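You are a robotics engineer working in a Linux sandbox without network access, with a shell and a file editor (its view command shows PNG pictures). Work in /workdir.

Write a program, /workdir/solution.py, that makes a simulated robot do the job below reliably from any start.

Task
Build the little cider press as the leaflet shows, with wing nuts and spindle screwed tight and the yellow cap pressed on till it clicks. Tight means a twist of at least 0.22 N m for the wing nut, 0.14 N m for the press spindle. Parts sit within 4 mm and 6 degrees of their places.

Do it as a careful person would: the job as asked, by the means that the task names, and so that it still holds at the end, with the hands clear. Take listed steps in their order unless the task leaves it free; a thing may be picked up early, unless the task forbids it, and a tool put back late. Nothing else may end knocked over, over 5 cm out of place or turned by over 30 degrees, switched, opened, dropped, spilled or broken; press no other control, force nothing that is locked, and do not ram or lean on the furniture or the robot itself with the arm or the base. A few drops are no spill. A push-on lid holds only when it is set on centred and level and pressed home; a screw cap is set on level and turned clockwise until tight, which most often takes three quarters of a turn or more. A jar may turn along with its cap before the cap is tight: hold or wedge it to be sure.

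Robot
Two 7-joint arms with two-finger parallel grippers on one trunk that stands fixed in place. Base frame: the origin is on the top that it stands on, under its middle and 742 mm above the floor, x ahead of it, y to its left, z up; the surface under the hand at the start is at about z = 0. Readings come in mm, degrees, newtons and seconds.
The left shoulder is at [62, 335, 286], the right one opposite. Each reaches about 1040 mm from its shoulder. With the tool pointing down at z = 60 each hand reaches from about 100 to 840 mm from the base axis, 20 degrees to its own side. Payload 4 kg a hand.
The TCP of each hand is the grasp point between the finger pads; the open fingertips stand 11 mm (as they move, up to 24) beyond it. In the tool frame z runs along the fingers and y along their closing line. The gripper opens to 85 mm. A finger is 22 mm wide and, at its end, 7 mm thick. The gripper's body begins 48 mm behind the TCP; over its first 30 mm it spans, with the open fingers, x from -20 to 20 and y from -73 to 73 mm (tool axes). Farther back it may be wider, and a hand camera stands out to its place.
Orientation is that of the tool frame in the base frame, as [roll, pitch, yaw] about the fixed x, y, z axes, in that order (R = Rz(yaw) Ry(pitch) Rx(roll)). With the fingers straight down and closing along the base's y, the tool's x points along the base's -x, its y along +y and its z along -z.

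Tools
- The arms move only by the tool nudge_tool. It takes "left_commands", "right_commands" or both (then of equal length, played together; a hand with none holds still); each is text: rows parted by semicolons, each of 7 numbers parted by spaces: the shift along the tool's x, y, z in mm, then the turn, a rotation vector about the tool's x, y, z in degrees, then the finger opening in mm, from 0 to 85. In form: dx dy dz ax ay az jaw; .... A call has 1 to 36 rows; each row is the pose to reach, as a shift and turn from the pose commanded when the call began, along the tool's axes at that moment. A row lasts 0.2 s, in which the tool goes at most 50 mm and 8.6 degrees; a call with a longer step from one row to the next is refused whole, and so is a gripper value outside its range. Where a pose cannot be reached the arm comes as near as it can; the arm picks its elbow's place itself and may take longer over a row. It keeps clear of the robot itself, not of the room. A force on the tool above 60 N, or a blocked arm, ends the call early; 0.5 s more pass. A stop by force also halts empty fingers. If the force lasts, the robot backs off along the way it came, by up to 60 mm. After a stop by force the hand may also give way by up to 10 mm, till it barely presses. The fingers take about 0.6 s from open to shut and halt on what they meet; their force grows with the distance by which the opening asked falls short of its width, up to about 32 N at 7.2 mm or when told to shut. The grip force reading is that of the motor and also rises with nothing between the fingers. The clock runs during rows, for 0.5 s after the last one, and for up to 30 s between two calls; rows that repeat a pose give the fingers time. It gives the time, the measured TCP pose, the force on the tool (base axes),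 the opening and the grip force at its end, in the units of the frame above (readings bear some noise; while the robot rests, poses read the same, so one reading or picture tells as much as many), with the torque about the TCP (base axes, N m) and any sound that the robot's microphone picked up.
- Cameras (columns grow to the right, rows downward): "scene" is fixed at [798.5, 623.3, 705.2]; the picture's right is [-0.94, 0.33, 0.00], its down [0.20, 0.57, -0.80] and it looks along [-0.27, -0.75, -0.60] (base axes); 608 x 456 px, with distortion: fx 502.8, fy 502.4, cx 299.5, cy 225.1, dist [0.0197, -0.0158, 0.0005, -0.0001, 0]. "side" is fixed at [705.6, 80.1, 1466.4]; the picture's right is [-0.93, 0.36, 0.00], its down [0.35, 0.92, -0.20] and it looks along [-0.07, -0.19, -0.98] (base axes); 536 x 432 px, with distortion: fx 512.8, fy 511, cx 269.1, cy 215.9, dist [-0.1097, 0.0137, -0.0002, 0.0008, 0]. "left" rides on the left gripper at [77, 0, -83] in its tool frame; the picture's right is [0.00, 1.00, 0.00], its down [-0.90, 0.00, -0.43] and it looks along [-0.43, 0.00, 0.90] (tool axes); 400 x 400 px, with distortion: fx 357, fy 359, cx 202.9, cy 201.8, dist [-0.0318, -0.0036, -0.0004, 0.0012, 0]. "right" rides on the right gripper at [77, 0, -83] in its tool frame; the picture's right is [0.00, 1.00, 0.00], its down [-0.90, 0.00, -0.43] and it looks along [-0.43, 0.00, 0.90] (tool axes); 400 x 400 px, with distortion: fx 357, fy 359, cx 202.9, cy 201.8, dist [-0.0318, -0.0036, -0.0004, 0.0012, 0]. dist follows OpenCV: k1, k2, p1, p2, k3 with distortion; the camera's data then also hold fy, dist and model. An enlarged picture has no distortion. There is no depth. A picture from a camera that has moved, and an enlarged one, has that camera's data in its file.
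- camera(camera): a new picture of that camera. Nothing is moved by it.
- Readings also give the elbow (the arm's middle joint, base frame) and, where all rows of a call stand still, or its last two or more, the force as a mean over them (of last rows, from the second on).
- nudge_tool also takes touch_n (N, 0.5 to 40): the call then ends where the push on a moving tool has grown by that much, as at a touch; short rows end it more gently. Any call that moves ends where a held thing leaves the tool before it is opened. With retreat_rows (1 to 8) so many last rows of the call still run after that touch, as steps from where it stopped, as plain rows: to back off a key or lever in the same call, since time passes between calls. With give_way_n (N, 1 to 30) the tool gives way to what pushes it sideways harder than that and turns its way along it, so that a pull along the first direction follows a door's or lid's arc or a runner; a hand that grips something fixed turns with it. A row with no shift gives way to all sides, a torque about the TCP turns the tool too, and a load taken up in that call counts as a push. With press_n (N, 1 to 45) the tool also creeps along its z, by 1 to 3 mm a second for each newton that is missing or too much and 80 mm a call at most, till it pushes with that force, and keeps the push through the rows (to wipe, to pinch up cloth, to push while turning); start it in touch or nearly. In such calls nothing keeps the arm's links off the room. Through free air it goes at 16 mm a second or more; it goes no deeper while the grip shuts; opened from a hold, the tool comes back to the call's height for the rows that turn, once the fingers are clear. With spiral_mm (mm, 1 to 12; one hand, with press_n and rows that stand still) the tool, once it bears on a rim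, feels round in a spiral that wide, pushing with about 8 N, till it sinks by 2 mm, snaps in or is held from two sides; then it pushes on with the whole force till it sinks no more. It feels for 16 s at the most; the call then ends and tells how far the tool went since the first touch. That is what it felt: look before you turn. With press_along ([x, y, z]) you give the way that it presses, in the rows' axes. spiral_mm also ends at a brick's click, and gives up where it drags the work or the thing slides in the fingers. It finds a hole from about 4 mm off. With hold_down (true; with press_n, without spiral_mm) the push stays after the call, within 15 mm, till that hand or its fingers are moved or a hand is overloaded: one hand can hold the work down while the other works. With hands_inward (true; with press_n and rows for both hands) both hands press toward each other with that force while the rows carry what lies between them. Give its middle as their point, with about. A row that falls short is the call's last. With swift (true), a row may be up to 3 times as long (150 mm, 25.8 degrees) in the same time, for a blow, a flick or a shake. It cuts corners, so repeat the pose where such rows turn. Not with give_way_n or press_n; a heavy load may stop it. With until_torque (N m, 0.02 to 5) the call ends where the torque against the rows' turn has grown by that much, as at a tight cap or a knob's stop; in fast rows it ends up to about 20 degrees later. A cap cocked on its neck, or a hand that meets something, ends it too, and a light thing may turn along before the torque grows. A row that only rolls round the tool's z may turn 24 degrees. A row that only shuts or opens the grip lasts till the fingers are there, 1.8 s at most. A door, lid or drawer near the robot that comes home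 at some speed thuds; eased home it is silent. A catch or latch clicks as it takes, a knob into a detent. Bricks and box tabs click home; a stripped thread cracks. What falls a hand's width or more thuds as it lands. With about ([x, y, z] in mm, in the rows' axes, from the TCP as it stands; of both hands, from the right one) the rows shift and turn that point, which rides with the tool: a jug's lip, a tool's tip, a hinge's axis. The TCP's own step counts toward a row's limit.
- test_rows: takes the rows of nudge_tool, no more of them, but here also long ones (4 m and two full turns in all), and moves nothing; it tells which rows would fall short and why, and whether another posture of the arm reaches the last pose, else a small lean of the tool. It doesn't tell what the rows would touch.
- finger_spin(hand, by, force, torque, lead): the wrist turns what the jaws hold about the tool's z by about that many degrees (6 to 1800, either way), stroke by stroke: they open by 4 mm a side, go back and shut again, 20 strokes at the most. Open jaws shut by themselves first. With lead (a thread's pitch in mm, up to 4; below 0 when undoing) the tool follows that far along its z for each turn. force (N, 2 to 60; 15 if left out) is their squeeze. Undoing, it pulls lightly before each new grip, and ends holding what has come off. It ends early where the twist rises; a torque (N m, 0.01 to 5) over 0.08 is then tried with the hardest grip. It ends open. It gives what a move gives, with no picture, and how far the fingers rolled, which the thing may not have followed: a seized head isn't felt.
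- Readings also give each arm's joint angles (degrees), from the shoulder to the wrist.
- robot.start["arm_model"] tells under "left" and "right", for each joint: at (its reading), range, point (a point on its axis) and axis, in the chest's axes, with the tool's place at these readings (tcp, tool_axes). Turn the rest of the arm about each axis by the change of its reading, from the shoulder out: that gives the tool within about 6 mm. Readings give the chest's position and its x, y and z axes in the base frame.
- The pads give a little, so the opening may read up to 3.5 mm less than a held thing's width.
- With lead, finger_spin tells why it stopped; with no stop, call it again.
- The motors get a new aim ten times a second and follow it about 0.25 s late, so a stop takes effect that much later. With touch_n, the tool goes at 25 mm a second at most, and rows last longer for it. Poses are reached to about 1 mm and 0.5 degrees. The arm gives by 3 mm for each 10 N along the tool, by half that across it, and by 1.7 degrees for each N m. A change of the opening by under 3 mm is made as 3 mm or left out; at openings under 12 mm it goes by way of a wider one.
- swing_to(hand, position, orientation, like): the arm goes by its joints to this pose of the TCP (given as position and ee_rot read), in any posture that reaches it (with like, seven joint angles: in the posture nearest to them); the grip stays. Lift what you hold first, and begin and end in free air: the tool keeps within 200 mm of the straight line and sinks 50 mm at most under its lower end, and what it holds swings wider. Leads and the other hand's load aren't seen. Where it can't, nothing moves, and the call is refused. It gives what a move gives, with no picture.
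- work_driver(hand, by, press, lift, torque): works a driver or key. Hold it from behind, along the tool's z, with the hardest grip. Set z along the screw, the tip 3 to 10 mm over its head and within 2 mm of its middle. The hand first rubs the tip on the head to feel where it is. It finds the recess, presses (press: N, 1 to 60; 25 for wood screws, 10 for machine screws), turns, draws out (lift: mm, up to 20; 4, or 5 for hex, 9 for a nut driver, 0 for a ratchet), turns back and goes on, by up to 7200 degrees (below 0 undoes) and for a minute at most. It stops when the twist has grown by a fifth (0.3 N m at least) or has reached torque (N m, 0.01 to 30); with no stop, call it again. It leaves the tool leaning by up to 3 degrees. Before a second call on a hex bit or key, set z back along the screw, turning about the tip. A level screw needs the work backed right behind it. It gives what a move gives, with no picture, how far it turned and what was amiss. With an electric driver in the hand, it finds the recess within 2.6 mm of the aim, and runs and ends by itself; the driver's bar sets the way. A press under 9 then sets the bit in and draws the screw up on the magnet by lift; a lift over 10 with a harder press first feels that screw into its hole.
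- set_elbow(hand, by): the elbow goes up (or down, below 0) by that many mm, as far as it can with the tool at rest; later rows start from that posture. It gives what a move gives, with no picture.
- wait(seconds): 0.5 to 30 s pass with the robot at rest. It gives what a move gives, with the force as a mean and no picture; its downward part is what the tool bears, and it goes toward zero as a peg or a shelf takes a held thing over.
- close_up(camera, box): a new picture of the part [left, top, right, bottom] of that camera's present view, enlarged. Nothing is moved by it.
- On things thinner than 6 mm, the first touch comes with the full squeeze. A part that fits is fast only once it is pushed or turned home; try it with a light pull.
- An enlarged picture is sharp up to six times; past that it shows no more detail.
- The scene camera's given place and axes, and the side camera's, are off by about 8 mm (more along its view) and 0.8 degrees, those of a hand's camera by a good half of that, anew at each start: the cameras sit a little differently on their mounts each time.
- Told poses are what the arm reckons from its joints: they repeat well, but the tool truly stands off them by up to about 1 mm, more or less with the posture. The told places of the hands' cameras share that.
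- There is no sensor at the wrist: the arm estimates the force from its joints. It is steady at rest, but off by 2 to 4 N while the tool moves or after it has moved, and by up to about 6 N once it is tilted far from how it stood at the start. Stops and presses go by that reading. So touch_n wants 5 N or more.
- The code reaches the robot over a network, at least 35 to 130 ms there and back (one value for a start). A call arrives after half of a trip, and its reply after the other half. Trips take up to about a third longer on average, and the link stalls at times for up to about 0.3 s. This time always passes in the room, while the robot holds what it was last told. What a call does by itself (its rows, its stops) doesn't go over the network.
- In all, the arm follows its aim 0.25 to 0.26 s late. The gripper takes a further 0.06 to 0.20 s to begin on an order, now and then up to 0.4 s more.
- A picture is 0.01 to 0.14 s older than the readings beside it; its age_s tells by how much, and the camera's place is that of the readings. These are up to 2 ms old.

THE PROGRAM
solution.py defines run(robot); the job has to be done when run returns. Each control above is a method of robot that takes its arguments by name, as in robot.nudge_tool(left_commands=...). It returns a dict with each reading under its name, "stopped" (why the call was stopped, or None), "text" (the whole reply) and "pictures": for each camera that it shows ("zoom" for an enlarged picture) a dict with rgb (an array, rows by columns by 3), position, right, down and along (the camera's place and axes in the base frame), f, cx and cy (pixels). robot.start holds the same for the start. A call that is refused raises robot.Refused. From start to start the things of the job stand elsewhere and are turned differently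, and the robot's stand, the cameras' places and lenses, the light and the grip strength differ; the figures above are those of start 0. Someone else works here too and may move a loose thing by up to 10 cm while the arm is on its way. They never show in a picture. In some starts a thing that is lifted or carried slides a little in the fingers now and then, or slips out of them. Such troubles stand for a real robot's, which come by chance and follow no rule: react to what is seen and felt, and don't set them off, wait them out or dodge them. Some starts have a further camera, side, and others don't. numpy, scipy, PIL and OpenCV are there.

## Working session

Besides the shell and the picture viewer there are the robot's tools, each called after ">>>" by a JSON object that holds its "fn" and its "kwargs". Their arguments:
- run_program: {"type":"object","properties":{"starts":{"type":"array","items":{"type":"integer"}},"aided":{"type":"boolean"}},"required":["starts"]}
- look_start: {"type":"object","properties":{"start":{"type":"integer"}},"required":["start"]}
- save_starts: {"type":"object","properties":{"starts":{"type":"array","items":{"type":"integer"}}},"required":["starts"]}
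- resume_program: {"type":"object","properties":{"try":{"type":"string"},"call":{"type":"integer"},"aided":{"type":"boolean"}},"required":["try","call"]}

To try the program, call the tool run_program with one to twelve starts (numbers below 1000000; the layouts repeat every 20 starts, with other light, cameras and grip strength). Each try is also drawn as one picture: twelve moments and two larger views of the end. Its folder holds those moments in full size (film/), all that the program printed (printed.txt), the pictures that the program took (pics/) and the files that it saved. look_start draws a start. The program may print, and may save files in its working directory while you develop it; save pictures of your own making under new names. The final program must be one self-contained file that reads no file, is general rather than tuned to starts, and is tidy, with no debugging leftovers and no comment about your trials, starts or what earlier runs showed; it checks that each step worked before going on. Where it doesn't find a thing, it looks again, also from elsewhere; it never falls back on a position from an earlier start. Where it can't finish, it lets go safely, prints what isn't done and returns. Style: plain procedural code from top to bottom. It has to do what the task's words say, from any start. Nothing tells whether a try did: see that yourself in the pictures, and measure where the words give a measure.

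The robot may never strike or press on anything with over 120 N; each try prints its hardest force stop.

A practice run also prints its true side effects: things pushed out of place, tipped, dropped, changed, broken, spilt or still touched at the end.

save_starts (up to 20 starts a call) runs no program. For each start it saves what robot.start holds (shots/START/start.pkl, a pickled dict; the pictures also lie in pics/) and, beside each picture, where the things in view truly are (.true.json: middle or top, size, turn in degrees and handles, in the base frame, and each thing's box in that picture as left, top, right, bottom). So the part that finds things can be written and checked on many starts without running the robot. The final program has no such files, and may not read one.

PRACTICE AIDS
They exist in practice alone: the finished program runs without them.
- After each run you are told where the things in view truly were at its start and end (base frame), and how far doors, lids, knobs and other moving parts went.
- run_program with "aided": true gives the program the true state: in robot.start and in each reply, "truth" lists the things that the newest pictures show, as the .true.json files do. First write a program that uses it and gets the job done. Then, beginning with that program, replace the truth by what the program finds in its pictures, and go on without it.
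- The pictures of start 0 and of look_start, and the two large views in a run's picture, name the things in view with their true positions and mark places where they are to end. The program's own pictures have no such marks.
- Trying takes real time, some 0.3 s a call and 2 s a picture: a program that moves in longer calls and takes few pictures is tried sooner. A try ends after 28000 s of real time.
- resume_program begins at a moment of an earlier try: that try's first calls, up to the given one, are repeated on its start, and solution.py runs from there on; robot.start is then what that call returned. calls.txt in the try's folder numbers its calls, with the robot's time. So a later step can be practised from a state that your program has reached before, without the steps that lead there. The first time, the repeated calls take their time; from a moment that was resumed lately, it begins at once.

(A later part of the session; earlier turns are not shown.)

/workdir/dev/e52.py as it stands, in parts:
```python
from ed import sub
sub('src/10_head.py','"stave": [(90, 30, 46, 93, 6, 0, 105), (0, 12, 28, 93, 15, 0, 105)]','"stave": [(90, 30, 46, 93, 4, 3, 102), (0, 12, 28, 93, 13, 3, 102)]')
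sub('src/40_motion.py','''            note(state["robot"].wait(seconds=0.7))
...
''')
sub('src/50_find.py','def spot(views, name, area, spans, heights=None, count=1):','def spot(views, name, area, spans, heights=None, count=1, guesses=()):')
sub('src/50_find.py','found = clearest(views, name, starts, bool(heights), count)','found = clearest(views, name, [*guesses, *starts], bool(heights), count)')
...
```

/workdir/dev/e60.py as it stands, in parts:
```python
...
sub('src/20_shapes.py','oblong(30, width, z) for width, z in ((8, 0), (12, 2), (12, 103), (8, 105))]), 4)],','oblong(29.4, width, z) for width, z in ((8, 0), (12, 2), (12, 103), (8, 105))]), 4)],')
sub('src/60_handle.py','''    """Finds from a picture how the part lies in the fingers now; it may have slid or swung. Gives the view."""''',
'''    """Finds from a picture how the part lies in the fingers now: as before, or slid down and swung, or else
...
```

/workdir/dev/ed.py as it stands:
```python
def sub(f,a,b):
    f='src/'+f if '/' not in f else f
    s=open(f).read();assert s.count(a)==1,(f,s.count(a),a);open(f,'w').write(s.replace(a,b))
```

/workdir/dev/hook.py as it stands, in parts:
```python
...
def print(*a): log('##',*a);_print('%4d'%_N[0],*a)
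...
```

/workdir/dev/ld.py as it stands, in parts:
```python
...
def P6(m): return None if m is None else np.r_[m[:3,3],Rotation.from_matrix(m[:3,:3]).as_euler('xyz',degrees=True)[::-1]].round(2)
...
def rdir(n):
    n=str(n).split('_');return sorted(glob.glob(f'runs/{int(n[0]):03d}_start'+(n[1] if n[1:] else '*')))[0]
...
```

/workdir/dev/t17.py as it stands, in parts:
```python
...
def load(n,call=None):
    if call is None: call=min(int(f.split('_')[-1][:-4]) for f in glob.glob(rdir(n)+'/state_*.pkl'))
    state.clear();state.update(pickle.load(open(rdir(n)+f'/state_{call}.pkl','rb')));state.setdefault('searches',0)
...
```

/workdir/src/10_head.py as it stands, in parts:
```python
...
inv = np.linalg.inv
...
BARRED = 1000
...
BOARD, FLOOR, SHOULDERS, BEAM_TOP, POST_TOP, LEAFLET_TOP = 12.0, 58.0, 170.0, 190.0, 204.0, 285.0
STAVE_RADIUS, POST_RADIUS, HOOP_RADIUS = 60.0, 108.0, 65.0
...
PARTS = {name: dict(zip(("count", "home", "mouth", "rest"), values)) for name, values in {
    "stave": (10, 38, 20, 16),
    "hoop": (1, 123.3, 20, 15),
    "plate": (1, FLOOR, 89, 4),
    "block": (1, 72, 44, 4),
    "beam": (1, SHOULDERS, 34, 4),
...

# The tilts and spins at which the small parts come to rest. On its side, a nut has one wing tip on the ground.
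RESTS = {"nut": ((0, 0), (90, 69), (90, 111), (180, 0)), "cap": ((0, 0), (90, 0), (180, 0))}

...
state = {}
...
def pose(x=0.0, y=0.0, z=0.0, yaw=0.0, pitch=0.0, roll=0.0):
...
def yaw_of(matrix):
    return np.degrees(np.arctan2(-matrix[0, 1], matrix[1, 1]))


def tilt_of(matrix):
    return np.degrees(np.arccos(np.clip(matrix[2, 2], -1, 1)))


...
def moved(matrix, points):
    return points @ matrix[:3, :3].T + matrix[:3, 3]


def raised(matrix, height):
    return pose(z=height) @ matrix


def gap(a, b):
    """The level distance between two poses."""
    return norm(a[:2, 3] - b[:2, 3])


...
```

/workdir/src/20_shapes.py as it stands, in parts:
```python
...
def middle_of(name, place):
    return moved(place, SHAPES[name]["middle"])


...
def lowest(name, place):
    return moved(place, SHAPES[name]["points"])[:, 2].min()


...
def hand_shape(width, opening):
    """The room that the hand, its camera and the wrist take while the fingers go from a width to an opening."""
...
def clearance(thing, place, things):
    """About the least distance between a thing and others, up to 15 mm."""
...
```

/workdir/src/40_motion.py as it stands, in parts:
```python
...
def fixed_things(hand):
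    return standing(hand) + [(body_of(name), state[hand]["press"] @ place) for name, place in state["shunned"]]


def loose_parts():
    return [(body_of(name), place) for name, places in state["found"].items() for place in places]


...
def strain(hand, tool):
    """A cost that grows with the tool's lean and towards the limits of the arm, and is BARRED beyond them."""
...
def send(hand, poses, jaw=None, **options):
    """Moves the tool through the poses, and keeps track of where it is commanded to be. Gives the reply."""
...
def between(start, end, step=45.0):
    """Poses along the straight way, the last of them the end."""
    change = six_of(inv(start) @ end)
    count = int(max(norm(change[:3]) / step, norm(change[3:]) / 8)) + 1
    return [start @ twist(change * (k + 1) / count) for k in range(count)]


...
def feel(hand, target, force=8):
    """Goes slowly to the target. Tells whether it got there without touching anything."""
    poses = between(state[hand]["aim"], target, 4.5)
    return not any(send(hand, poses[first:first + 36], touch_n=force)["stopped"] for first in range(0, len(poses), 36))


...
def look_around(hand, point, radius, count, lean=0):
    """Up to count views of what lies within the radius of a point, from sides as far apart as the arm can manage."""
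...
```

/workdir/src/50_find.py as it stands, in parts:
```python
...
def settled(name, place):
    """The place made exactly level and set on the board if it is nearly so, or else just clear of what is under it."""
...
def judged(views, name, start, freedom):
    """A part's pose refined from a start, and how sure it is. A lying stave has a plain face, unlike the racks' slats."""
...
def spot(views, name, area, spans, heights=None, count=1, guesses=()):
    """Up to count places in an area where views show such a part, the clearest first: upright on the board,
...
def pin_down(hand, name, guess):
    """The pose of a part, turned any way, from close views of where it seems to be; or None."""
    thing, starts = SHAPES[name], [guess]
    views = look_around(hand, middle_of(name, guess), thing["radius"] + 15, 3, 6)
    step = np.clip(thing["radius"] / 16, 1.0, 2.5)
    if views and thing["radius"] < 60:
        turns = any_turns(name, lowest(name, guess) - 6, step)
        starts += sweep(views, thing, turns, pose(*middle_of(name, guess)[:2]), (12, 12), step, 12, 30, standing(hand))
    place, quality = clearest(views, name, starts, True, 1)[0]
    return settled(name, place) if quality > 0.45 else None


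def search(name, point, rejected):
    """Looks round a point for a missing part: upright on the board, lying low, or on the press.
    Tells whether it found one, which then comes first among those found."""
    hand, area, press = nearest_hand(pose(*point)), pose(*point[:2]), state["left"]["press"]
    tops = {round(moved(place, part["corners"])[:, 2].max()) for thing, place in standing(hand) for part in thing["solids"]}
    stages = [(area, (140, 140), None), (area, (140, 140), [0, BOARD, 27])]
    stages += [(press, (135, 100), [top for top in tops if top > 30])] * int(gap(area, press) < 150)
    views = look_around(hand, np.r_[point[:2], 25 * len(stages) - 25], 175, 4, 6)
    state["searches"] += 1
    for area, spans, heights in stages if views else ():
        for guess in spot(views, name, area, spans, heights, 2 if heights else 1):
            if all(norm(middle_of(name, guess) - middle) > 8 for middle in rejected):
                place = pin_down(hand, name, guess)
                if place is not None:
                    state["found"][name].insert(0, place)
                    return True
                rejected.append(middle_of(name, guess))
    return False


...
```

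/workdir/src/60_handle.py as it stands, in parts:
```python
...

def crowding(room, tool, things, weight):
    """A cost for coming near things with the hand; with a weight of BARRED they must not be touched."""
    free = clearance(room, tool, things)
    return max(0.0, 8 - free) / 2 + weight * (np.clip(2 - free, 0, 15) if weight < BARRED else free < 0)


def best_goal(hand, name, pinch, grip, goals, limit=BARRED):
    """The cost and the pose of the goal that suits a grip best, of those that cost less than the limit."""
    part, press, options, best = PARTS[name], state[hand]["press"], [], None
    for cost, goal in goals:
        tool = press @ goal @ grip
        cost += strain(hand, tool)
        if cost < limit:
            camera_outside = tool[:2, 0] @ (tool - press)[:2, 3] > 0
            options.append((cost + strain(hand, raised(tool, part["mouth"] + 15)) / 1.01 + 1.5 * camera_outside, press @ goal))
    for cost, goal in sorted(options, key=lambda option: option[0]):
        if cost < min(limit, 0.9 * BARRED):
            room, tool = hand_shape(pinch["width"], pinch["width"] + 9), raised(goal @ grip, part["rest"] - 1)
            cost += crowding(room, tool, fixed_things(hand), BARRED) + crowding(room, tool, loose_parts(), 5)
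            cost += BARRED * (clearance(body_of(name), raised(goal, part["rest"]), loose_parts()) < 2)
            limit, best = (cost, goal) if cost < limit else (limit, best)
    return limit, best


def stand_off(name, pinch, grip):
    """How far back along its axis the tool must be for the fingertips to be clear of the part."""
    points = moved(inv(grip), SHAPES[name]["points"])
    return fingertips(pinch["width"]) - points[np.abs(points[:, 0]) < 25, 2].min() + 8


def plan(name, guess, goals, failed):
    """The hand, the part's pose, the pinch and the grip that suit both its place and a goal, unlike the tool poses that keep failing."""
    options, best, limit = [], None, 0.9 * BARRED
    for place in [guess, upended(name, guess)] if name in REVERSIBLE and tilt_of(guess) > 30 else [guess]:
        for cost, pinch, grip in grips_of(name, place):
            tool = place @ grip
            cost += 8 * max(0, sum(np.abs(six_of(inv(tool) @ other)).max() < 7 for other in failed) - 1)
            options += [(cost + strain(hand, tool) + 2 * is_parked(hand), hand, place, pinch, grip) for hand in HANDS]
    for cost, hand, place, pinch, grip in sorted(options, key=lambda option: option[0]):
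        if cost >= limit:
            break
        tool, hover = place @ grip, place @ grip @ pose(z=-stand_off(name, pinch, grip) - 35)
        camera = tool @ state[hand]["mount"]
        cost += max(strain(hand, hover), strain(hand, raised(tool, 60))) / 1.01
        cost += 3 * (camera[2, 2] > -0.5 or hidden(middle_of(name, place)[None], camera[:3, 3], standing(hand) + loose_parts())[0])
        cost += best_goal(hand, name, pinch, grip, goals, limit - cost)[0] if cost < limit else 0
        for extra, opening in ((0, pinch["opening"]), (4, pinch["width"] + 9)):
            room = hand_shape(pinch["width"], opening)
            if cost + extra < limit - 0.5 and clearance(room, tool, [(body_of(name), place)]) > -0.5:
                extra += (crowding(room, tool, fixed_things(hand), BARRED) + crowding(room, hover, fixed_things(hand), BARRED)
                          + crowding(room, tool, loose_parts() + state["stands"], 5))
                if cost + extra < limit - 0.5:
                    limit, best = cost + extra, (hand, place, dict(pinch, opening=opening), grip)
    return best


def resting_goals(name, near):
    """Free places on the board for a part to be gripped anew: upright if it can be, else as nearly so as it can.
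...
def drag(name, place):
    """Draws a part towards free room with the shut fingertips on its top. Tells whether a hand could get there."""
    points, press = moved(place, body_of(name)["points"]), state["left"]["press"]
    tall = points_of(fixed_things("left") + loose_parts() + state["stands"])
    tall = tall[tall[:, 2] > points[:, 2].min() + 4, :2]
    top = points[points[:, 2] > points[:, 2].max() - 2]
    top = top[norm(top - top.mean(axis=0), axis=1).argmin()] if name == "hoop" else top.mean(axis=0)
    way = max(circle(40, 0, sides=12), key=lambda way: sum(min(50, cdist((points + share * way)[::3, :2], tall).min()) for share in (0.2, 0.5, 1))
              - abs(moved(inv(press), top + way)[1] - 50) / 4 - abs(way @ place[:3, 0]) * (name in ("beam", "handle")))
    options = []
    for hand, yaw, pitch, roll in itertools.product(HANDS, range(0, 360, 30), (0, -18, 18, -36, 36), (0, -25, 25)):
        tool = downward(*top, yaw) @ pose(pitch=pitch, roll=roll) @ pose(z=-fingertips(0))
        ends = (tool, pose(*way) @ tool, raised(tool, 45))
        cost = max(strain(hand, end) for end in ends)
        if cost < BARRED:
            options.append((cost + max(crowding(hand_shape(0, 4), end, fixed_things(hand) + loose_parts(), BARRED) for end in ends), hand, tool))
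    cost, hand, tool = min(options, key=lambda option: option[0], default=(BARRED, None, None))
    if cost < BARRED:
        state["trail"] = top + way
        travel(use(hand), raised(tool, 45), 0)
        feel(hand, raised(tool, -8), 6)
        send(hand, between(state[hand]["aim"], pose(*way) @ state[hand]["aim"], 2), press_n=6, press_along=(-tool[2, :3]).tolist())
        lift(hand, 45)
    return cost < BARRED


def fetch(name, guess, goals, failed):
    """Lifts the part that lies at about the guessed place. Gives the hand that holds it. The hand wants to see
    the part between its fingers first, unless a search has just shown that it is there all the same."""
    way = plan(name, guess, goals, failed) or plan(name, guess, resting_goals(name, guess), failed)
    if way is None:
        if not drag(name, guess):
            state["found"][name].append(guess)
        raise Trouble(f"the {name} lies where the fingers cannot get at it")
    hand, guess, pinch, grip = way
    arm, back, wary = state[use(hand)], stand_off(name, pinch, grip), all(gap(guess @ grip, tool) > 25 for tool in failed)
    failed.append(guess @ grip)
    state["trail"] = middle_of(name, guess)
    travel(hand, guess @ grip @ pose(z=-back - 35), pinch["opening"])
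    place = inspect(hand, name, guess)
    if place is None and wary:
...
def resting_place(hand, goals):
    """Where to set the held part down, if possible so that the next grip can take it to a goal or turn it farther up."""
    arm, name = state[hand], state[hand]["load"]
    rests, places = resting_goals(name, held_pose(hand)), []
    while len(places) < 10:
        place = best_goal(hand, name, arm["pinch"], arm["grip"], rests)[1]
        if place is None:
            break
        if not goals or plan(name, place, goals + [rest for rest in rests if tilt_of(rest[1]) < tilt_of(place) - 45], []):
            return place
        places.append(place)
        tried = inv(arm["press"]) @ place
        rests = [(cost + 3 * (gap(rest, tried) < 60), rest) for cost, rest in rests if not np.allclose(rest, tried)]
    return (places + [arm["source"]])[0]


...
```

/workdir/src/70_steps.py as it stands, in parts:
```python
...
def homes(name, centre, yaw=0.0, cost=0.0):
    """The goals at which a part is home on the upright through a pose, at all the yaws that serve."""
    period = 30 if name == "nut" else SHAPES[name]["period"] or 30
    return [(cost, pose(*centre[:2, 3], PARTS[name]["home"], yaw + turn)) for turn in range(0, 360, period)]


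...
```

```bash
cd /workdir; cat > dev/e61.py <<'E'
from ed import sub
H='src/60_handle.py';F='src/50_find.py'
sub(H,'''def crowding(room, tool, things, weight):
    """A cost for coming near things with the hand; with a weight of BARRED they must not be touched."""
    free = clearance(room, tool, things)
    return max(0.0, 8 - free) / 2 + weight * (np.clip(2 - free, 0, 15) if weight < BARRED else free < 0)
''','''def crowding(room, tools, things, overlap=0):
    """A cost for coming near things with the hand at some poses; it is BARRED to overlap them by more than so much."""
    free = min(clearance(room, tool, things) for tool in tools)
    return max(0.0, 8 - free) / 2 + 5 * max(0.0, -free) + BARRED * (free < -overlap)
''')
sub(H,'''            cost += crowding(room, tool, fixed_things(hand), BARRED) + crowding(room, tool, loose_parts(), 5)
''','''            cost += crowding(room, [tool], fixed_things(hand)) + crowding(room, [tool], loose_parts())
''')
sub(H,'''def plan(name, guess, goals, failed):
    """The hand, the part's pose, the pinch and the grip that suit both its place and a goal, unlike the tool poses that keep failing."""''',
'''def plan(name, guess, goals, failed=(), overlap=0):
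    """The hand, the part's pose, the pinch and the grip that suit both its place and a goal, unlike the tool poses
    that keep failing. The hand may brush past other loose parts by the overlap."""''')
sub(H,'''            cost += 8 * max(0, sum(''','''            cost += 12 * max(0, sum(''')
sub(H,'''        tool, hover = place @ grip, place @ grip @ pose(z=-stand_off(name, pinch, grip) - 35)
        camera = tool @ state[hand]["mount"]
        cost += max(strain(hand, hover), strain(hand, raised(tool, 60))) / 1.01
''','''        tool = place @ grip
        camera, way = tool @ state[hand]["mount"], [tool @ pose(z=-back) for back in np.linspace(0, stand_off(name, pinch, grip) + 35, 3)]
        cost += max(strain(hand, way[-1]), strain(hand, raised(tool, 60))) / 1.01
''')
sub(H,'''                extra += (crowding(room, tool, fixed_things(hand), BARRED) + crowding(room, hover, fixed_things(hand), BARRED)
                          + crowding(room, tool, loose_parts() + state["stands"], 5))
''','''                extra += (crowding(room, way, fixed_things(hand)) + crowding(room, way, loose_parts(), overlap)
                          + crowding(room, [tool], state["stands"], 15))
''')
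sub(H,'''    """Draws a part towards free room with the shut fingertips on its top. Tells whether a hand could get there."""''',
'''    """Draws a part that lies low towards free room with the shut fingertips on its top. Tells whether a hand could get there."""''')
sub(H,'''        if cost < BARRED:
            options.append((cost + max(crowding(hand_shape(0, 4), end, fixed_things(hand) + loose_parts(), BARRED) for end in ends), hand, tool))
''','''        if cost < BARRED and lowest(name, place) < FLOOR + 5:
            options.append((cost + crowding(hand_shape(0, 4), ends, fixed_things(hand) + loose_parts()), hand, tool))
''')
sub(H,'''        feel(hand, raised(tool, -8), 6)
        send(hand, between(state[hand]["aim"], pose(*way) @ state[hand]["aim"], 2), press_n=6, press_along=(-tool[2, :3]).tolist())
''','''        if not feel(hand, raised(tool, -8), 6):
            send(hand, between(state[hand]["aim"], pose(*way) @ state[hand]["aim"], 2), press_n=6, press_along=(-tool[2, :3]).tolist())
''')
sub(H,'''    way = plan(name, guess, goals, failed) or plan(name, guess, resting_goals(name, guess), failed)
    if way is None:
        if not drag(name, guess):
''','''    for overlap in (0, 4):
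        way = plan(name, guess, goals, failed, overlap) or plan(name, guess, resting_goals(name, guess), failed, overlap)
        if way:
            break
    else:
        if state["found"][name] or not drag(name, guess):
''')
sub(H,'''if tilt_of(rest[1]) < tilt_of(place) - 45], []):''','''if tilt_of(rest[1]) < tilt_of(place) - 45]):''')
sub(F,'''    """The pose of a part, turned any way, from close views of where it seems to be; or None."""''',
'''    """The pose of a part, turned any way, from close views of where it seems to be; or None.
    On the press, whose own edges may pass for it, it has to show more clearly."""''')
sub(F,'''    return settled(name, place) if quality > 0.45 else None
''','''    return settled(name, place) if quality > (0.56 if lowest(name, place) > 40 else 0.45) else None
''')
sub(F,'''    stages = [(area, (140, 140), None), (area, (140, 140), [0, BOARD, 27])]
    stages += [(press, (135, 100), [top for top in tops if top > 30])] * int(gap(area, press) < 150)
    views = look_around(hand, np.r_[point[:2], 25 * len(stages) - 25], 175, 4, 6)
    state["searches"] += 1
    for area, spans, heights in stages if views else ():
        for guess in spot(views, name, area, spans, heights, 2 if heights else 1):
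''','''    stages = [(area, (140, 140), None), (area, (140, 140), [0, BOARD, 27])]
    stages += [(press, (135, 100), [top for top in tops if top > 30])] * int(gap(area, press) < 150)
    views = look_around(hand, np.r_[point[:2], 25 * len(stages) - 25], 175, 4, 6)
    state["searches"] += 1
    for area, spans, heights in stages:
        if area is press and PARTS[name]["home"] > 100:
            views = look_around(hand, moved(press, np.array([0, 0, BEAM_TOP])), 175, 4, 6)
        for guess in spot(views, name, area, spans, heights, 2 if heights else 1) if views else ():
''')
sub('src/10_head.py','''# The tilts and spins at which the small parts come to rest. On its side, a nut has one wing tip on the ground.
RESTS = {"nut": ((0, 0), (90, 69), (90, 111), (180, 0)),''','''# The tilts and spins at which the small parts come to rest. On its side, a nut leans on one of its wings.
RESTS = {"nut": ((0, 0), (90, 0), (90, 35), (90, 69), (90, 111), (90, 145), (180, 0)),''')
E
PYTHONPATH=dev python3 dev/e61.py; ls runs/029_start47/*.pkl runs/029_start42/*.pkl | xargs -n1 basename | paste -sd' '
cat > dev/t65.py <<'E'
from ld import *
sockets=[pose(yaw=yaw)@pose(STAVE_RADIUS,yaw=90) for yaw in (180,216,252,144,288,108,324,0,72,36)]
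def show(name,P,goals):
    for ov in (0,4):
      for l,g in (('goal',goals),('rest',None)):
        t=time.time();r=plan(name,P,g or resting_goals(name,P),[],ov)
        print(ov,l,None if r is None else (r[0],r[2]['width'],r[2]['opening'],P6(r[3]),P6(r[1]@r[3])),'%.0f s'%(time.time()-t),flush=True)
        if r: return r
state.update(pickle.load(open(rdir('29_47')+'/state_222.pkl','rb')))
goals=[g for r,s in enumerate(sockets[2:]) for g in homes('stave',s,yaw_of(s),4*r)]
r=show('stave',pose(457.6,-337.1,19.1,68.3,-6.8,76.5),goals)
a=state[r[0]];a.update(load='stave',pinch=r[2],grip=r[3],pose=r[1]@r[3],source=r[1]);t=time.time();p=resting_place(r[0],goals);print(P6(inv(a['press'])@p),time.time()-t);a['load']=None;show('stave',p,goals)
state.clear();state.update(pickle.load(open(rdir('29_42')+'/state_621.pkl','rb')))
goals=homes('nut',pose(POST_RADIUS))
show('nut',pose(596.5,177.4,22.1,2.9,-1.1,90.3),goals)
show('nut',pose(600.7,177.7,22.2,-177.1,-23,-91),goals)
V=views('29_42')[132:136];area=pose(*moved(state['left']['press'],np.array([-261,196,22.]))[:2]);t=time.time()
for P in spot(V,'nut',area,(140,140),[0,BOARD,27],2): print(P6(P),middle_of('nut',inv(state['left']['press'])@P),judged(V,'nut',P,(1,1,1,1,1,1))[1],time.time()-t);show('nut',settled('nut',P),goals)
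E
timeout 570 python3 dev/t65.py
```

```text
fits.pkl state.pkl state_132.pkl state_324.pkl state_349.pkl state_374.pkl state_386.pkl state_432.pkl state_457.pkl state_583.pkl state_593.pkl state_621.pkl state_655.pkl views.pkl fits.pkl state.pkl state_129.pkl state_180.pkl state_222.pkl state_264.pkl state_306.pkl state_348.pkl state_390.pkl state_432.pkl state_474.pkl state_516.pkl state_558.pkl state_600.pkl state_642.pkl state_684.pkl views.pkl
0 goal None 0 s
0 rest ('right', 30, 46, array([  0.  ,  18.61,  87.64, -90.  , -88.  , 180.  ]), array([ 531.06, -371.25,   57.38,  -23.08,  -11.42, -173.06])) 1 s
[ 180.  -122.5   18.   180.     0.    90. ] 0.8531110286712646
0 goal ('right', 30, 39, array([   0.  ,   21.53,  109.53,  -90.  ,  -56.  , -180.  ]), array([ 440.68, -325.13,   39.53,    0.05,   34.  ,  180.  ])) 0 s
0 goal None 1 s
0 rest ('left', 43, 60, array([ -0.  ,  17.13,  25.59,  90.  ,  88.  , 180.  ]), array([597.47, 151.74,  39.09,  92.94,  -2.3 , 178.9 ])) 4 s
0 goal None 0 s
0 rest ('left', 42, 58, array([   4.96,  -13.24,   17.05,    0.  ,   90.  , -111.  ]), array([ 602.06,  160.47,   36.05,   92.51,   -0.92, -178.  ])) 1 s/workdir/dev/t65.py:16: UserWarning: Gimbal lock detected. Setting third angle to zero since it is not possible to uniquely determine all angles.
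  show('nut',pose(600.7,177.7,22.2,-177.1,-23,-91),goals)
```

```bash
cd /workdir && ls && ls src dev && wc -l src/* && cat dev/build.py
```

```text
dev
old
pics
runs
shots
solution.py
src
start0
dev:
X.pkl
Xl.pkl
Xr.pkl
build.py
drop.py
drop2.py
e1.py
e2.py
e3.py
e4.py
e5.py
e50.py
e51.py
e52.py
e60.py
e61.py
ed.py
f1.py
f10.py
f2.py
f3.py
f4.py
f5.py
f6.py
f7.py
f8.py
f9.py
g.py
held.pkl
hook.py
ix_022_start0.pkl
ix_022_start1.pkl
ix_022_start2.pkl
ix_022_start3.pkl
ix_022_start4.pkl
ix_022_start5.pkl
ix_023_start10.pkl
ix_023_start11.pkl
ix_023_start12.pkl
ix_023_start13.pkl
ix_023_start14.pkl
ix_023_start15.pkl
ix_023_start8.pkl
ix_023_start9.pkl
ix_024_start12.pkl
ix_024_start14.pkl
ix_024_start16.pkl
ix_024_start17.pkl
ix_024_start18.pkl
ix_024_start19.pkl
ix_024_start8.pkl
ix_024_start9.pkl
ix_027_start20.pkl
ix_027_start21.pkl
ix_027_start22.pkl
ix_027_start23.pkl
ix_027_start25.pkl
ix_027_start26.pkl
ix_027_start27.pkl
ix_027_start28.pkl
ix_027_start29.pkl
ix_028_start30.pkl
ix_028_start31.pkl
ix_028_start32.pkl
ix_028_start33.pkl
ix_028_start34.pkl
ix_028_start35.pkl
ix_028_start36.pkl
ix_028_start37.pkl
ix_028_start38.pkl
ix_028_start39.pkl
ix_028_start40.pkl
ix_028_start41.pkl
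ix_029_start42.pkl
ix_029_start43.pkl
ix_029_start44.pkl
ix_029_start45.pkl
ix_029_start46.pkl
ix_029_start47.pkl
ix_029_start48.pkl
ix_029_start49.pkl
ix_029_start50.pkl
ix_029_start51.pkl
ix_029_start52.pkl
ix_029_start53.pkl
ld.py
leaf.py
lib0.py
m.png
m1.png
m2.png
mem.txt
mont.py
mos.py
mounts0.pkl
mounts1.pkl
scenes0.png
scenes1.png
show.py
st.py
state0.pkl
state5.pkl
sv.py
t1.py
t10.py
t11.py
t12.py
t13.py
t14.py
t15.py
t16.py
t17.py
t18.py
t19.py
t2.py
t20.py
t21.py
t22.py
t23.py
t24.py
t25.py
t26.py
t27.py
t3.py
t4.py
t40.py
t41.py
t42.py
t43.py
t44.py
t45.py
t46.py
t47.py
t5.py
t6.py
t60.py
t61.py
t62.py
t63.py
t64.py
t65.py
t7.py
t8.py
t9.py
tab.py
tq.py
vis0.py
x1.py
x10.py
x11.py
x12.py
x13.py
x2.py
x3.py
x4.py
x5.py
x6.py
x7.py
x8.py
x9.py
xl.py

src:
10_head.py
20_shapes.py
30_vision.py
40_motion.py
50_find.py
60_handle.py
70_steps.py
  141 src/10_head.py
  216 src/20_shapes.py
  218 src/30_vision.py
  291 src/40_motion.py
  264 src/50_find.py
  319 src/60_handle.py
  190 src/70_steps.py
 1639 total
import sys,glob
parts=[open(f).read().strip('\n') for f in sorted(glob.glob('src/*.py'))]
out='\n\n\n'.join(parts)+'\n'
for f in sys.argv[1:]: out+='\n'+open('dev/'+f+'.py').read()
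open('solution.py','w').write(out);compile(out,'s','exec');print(len(out.splitlines()),'lines')
```

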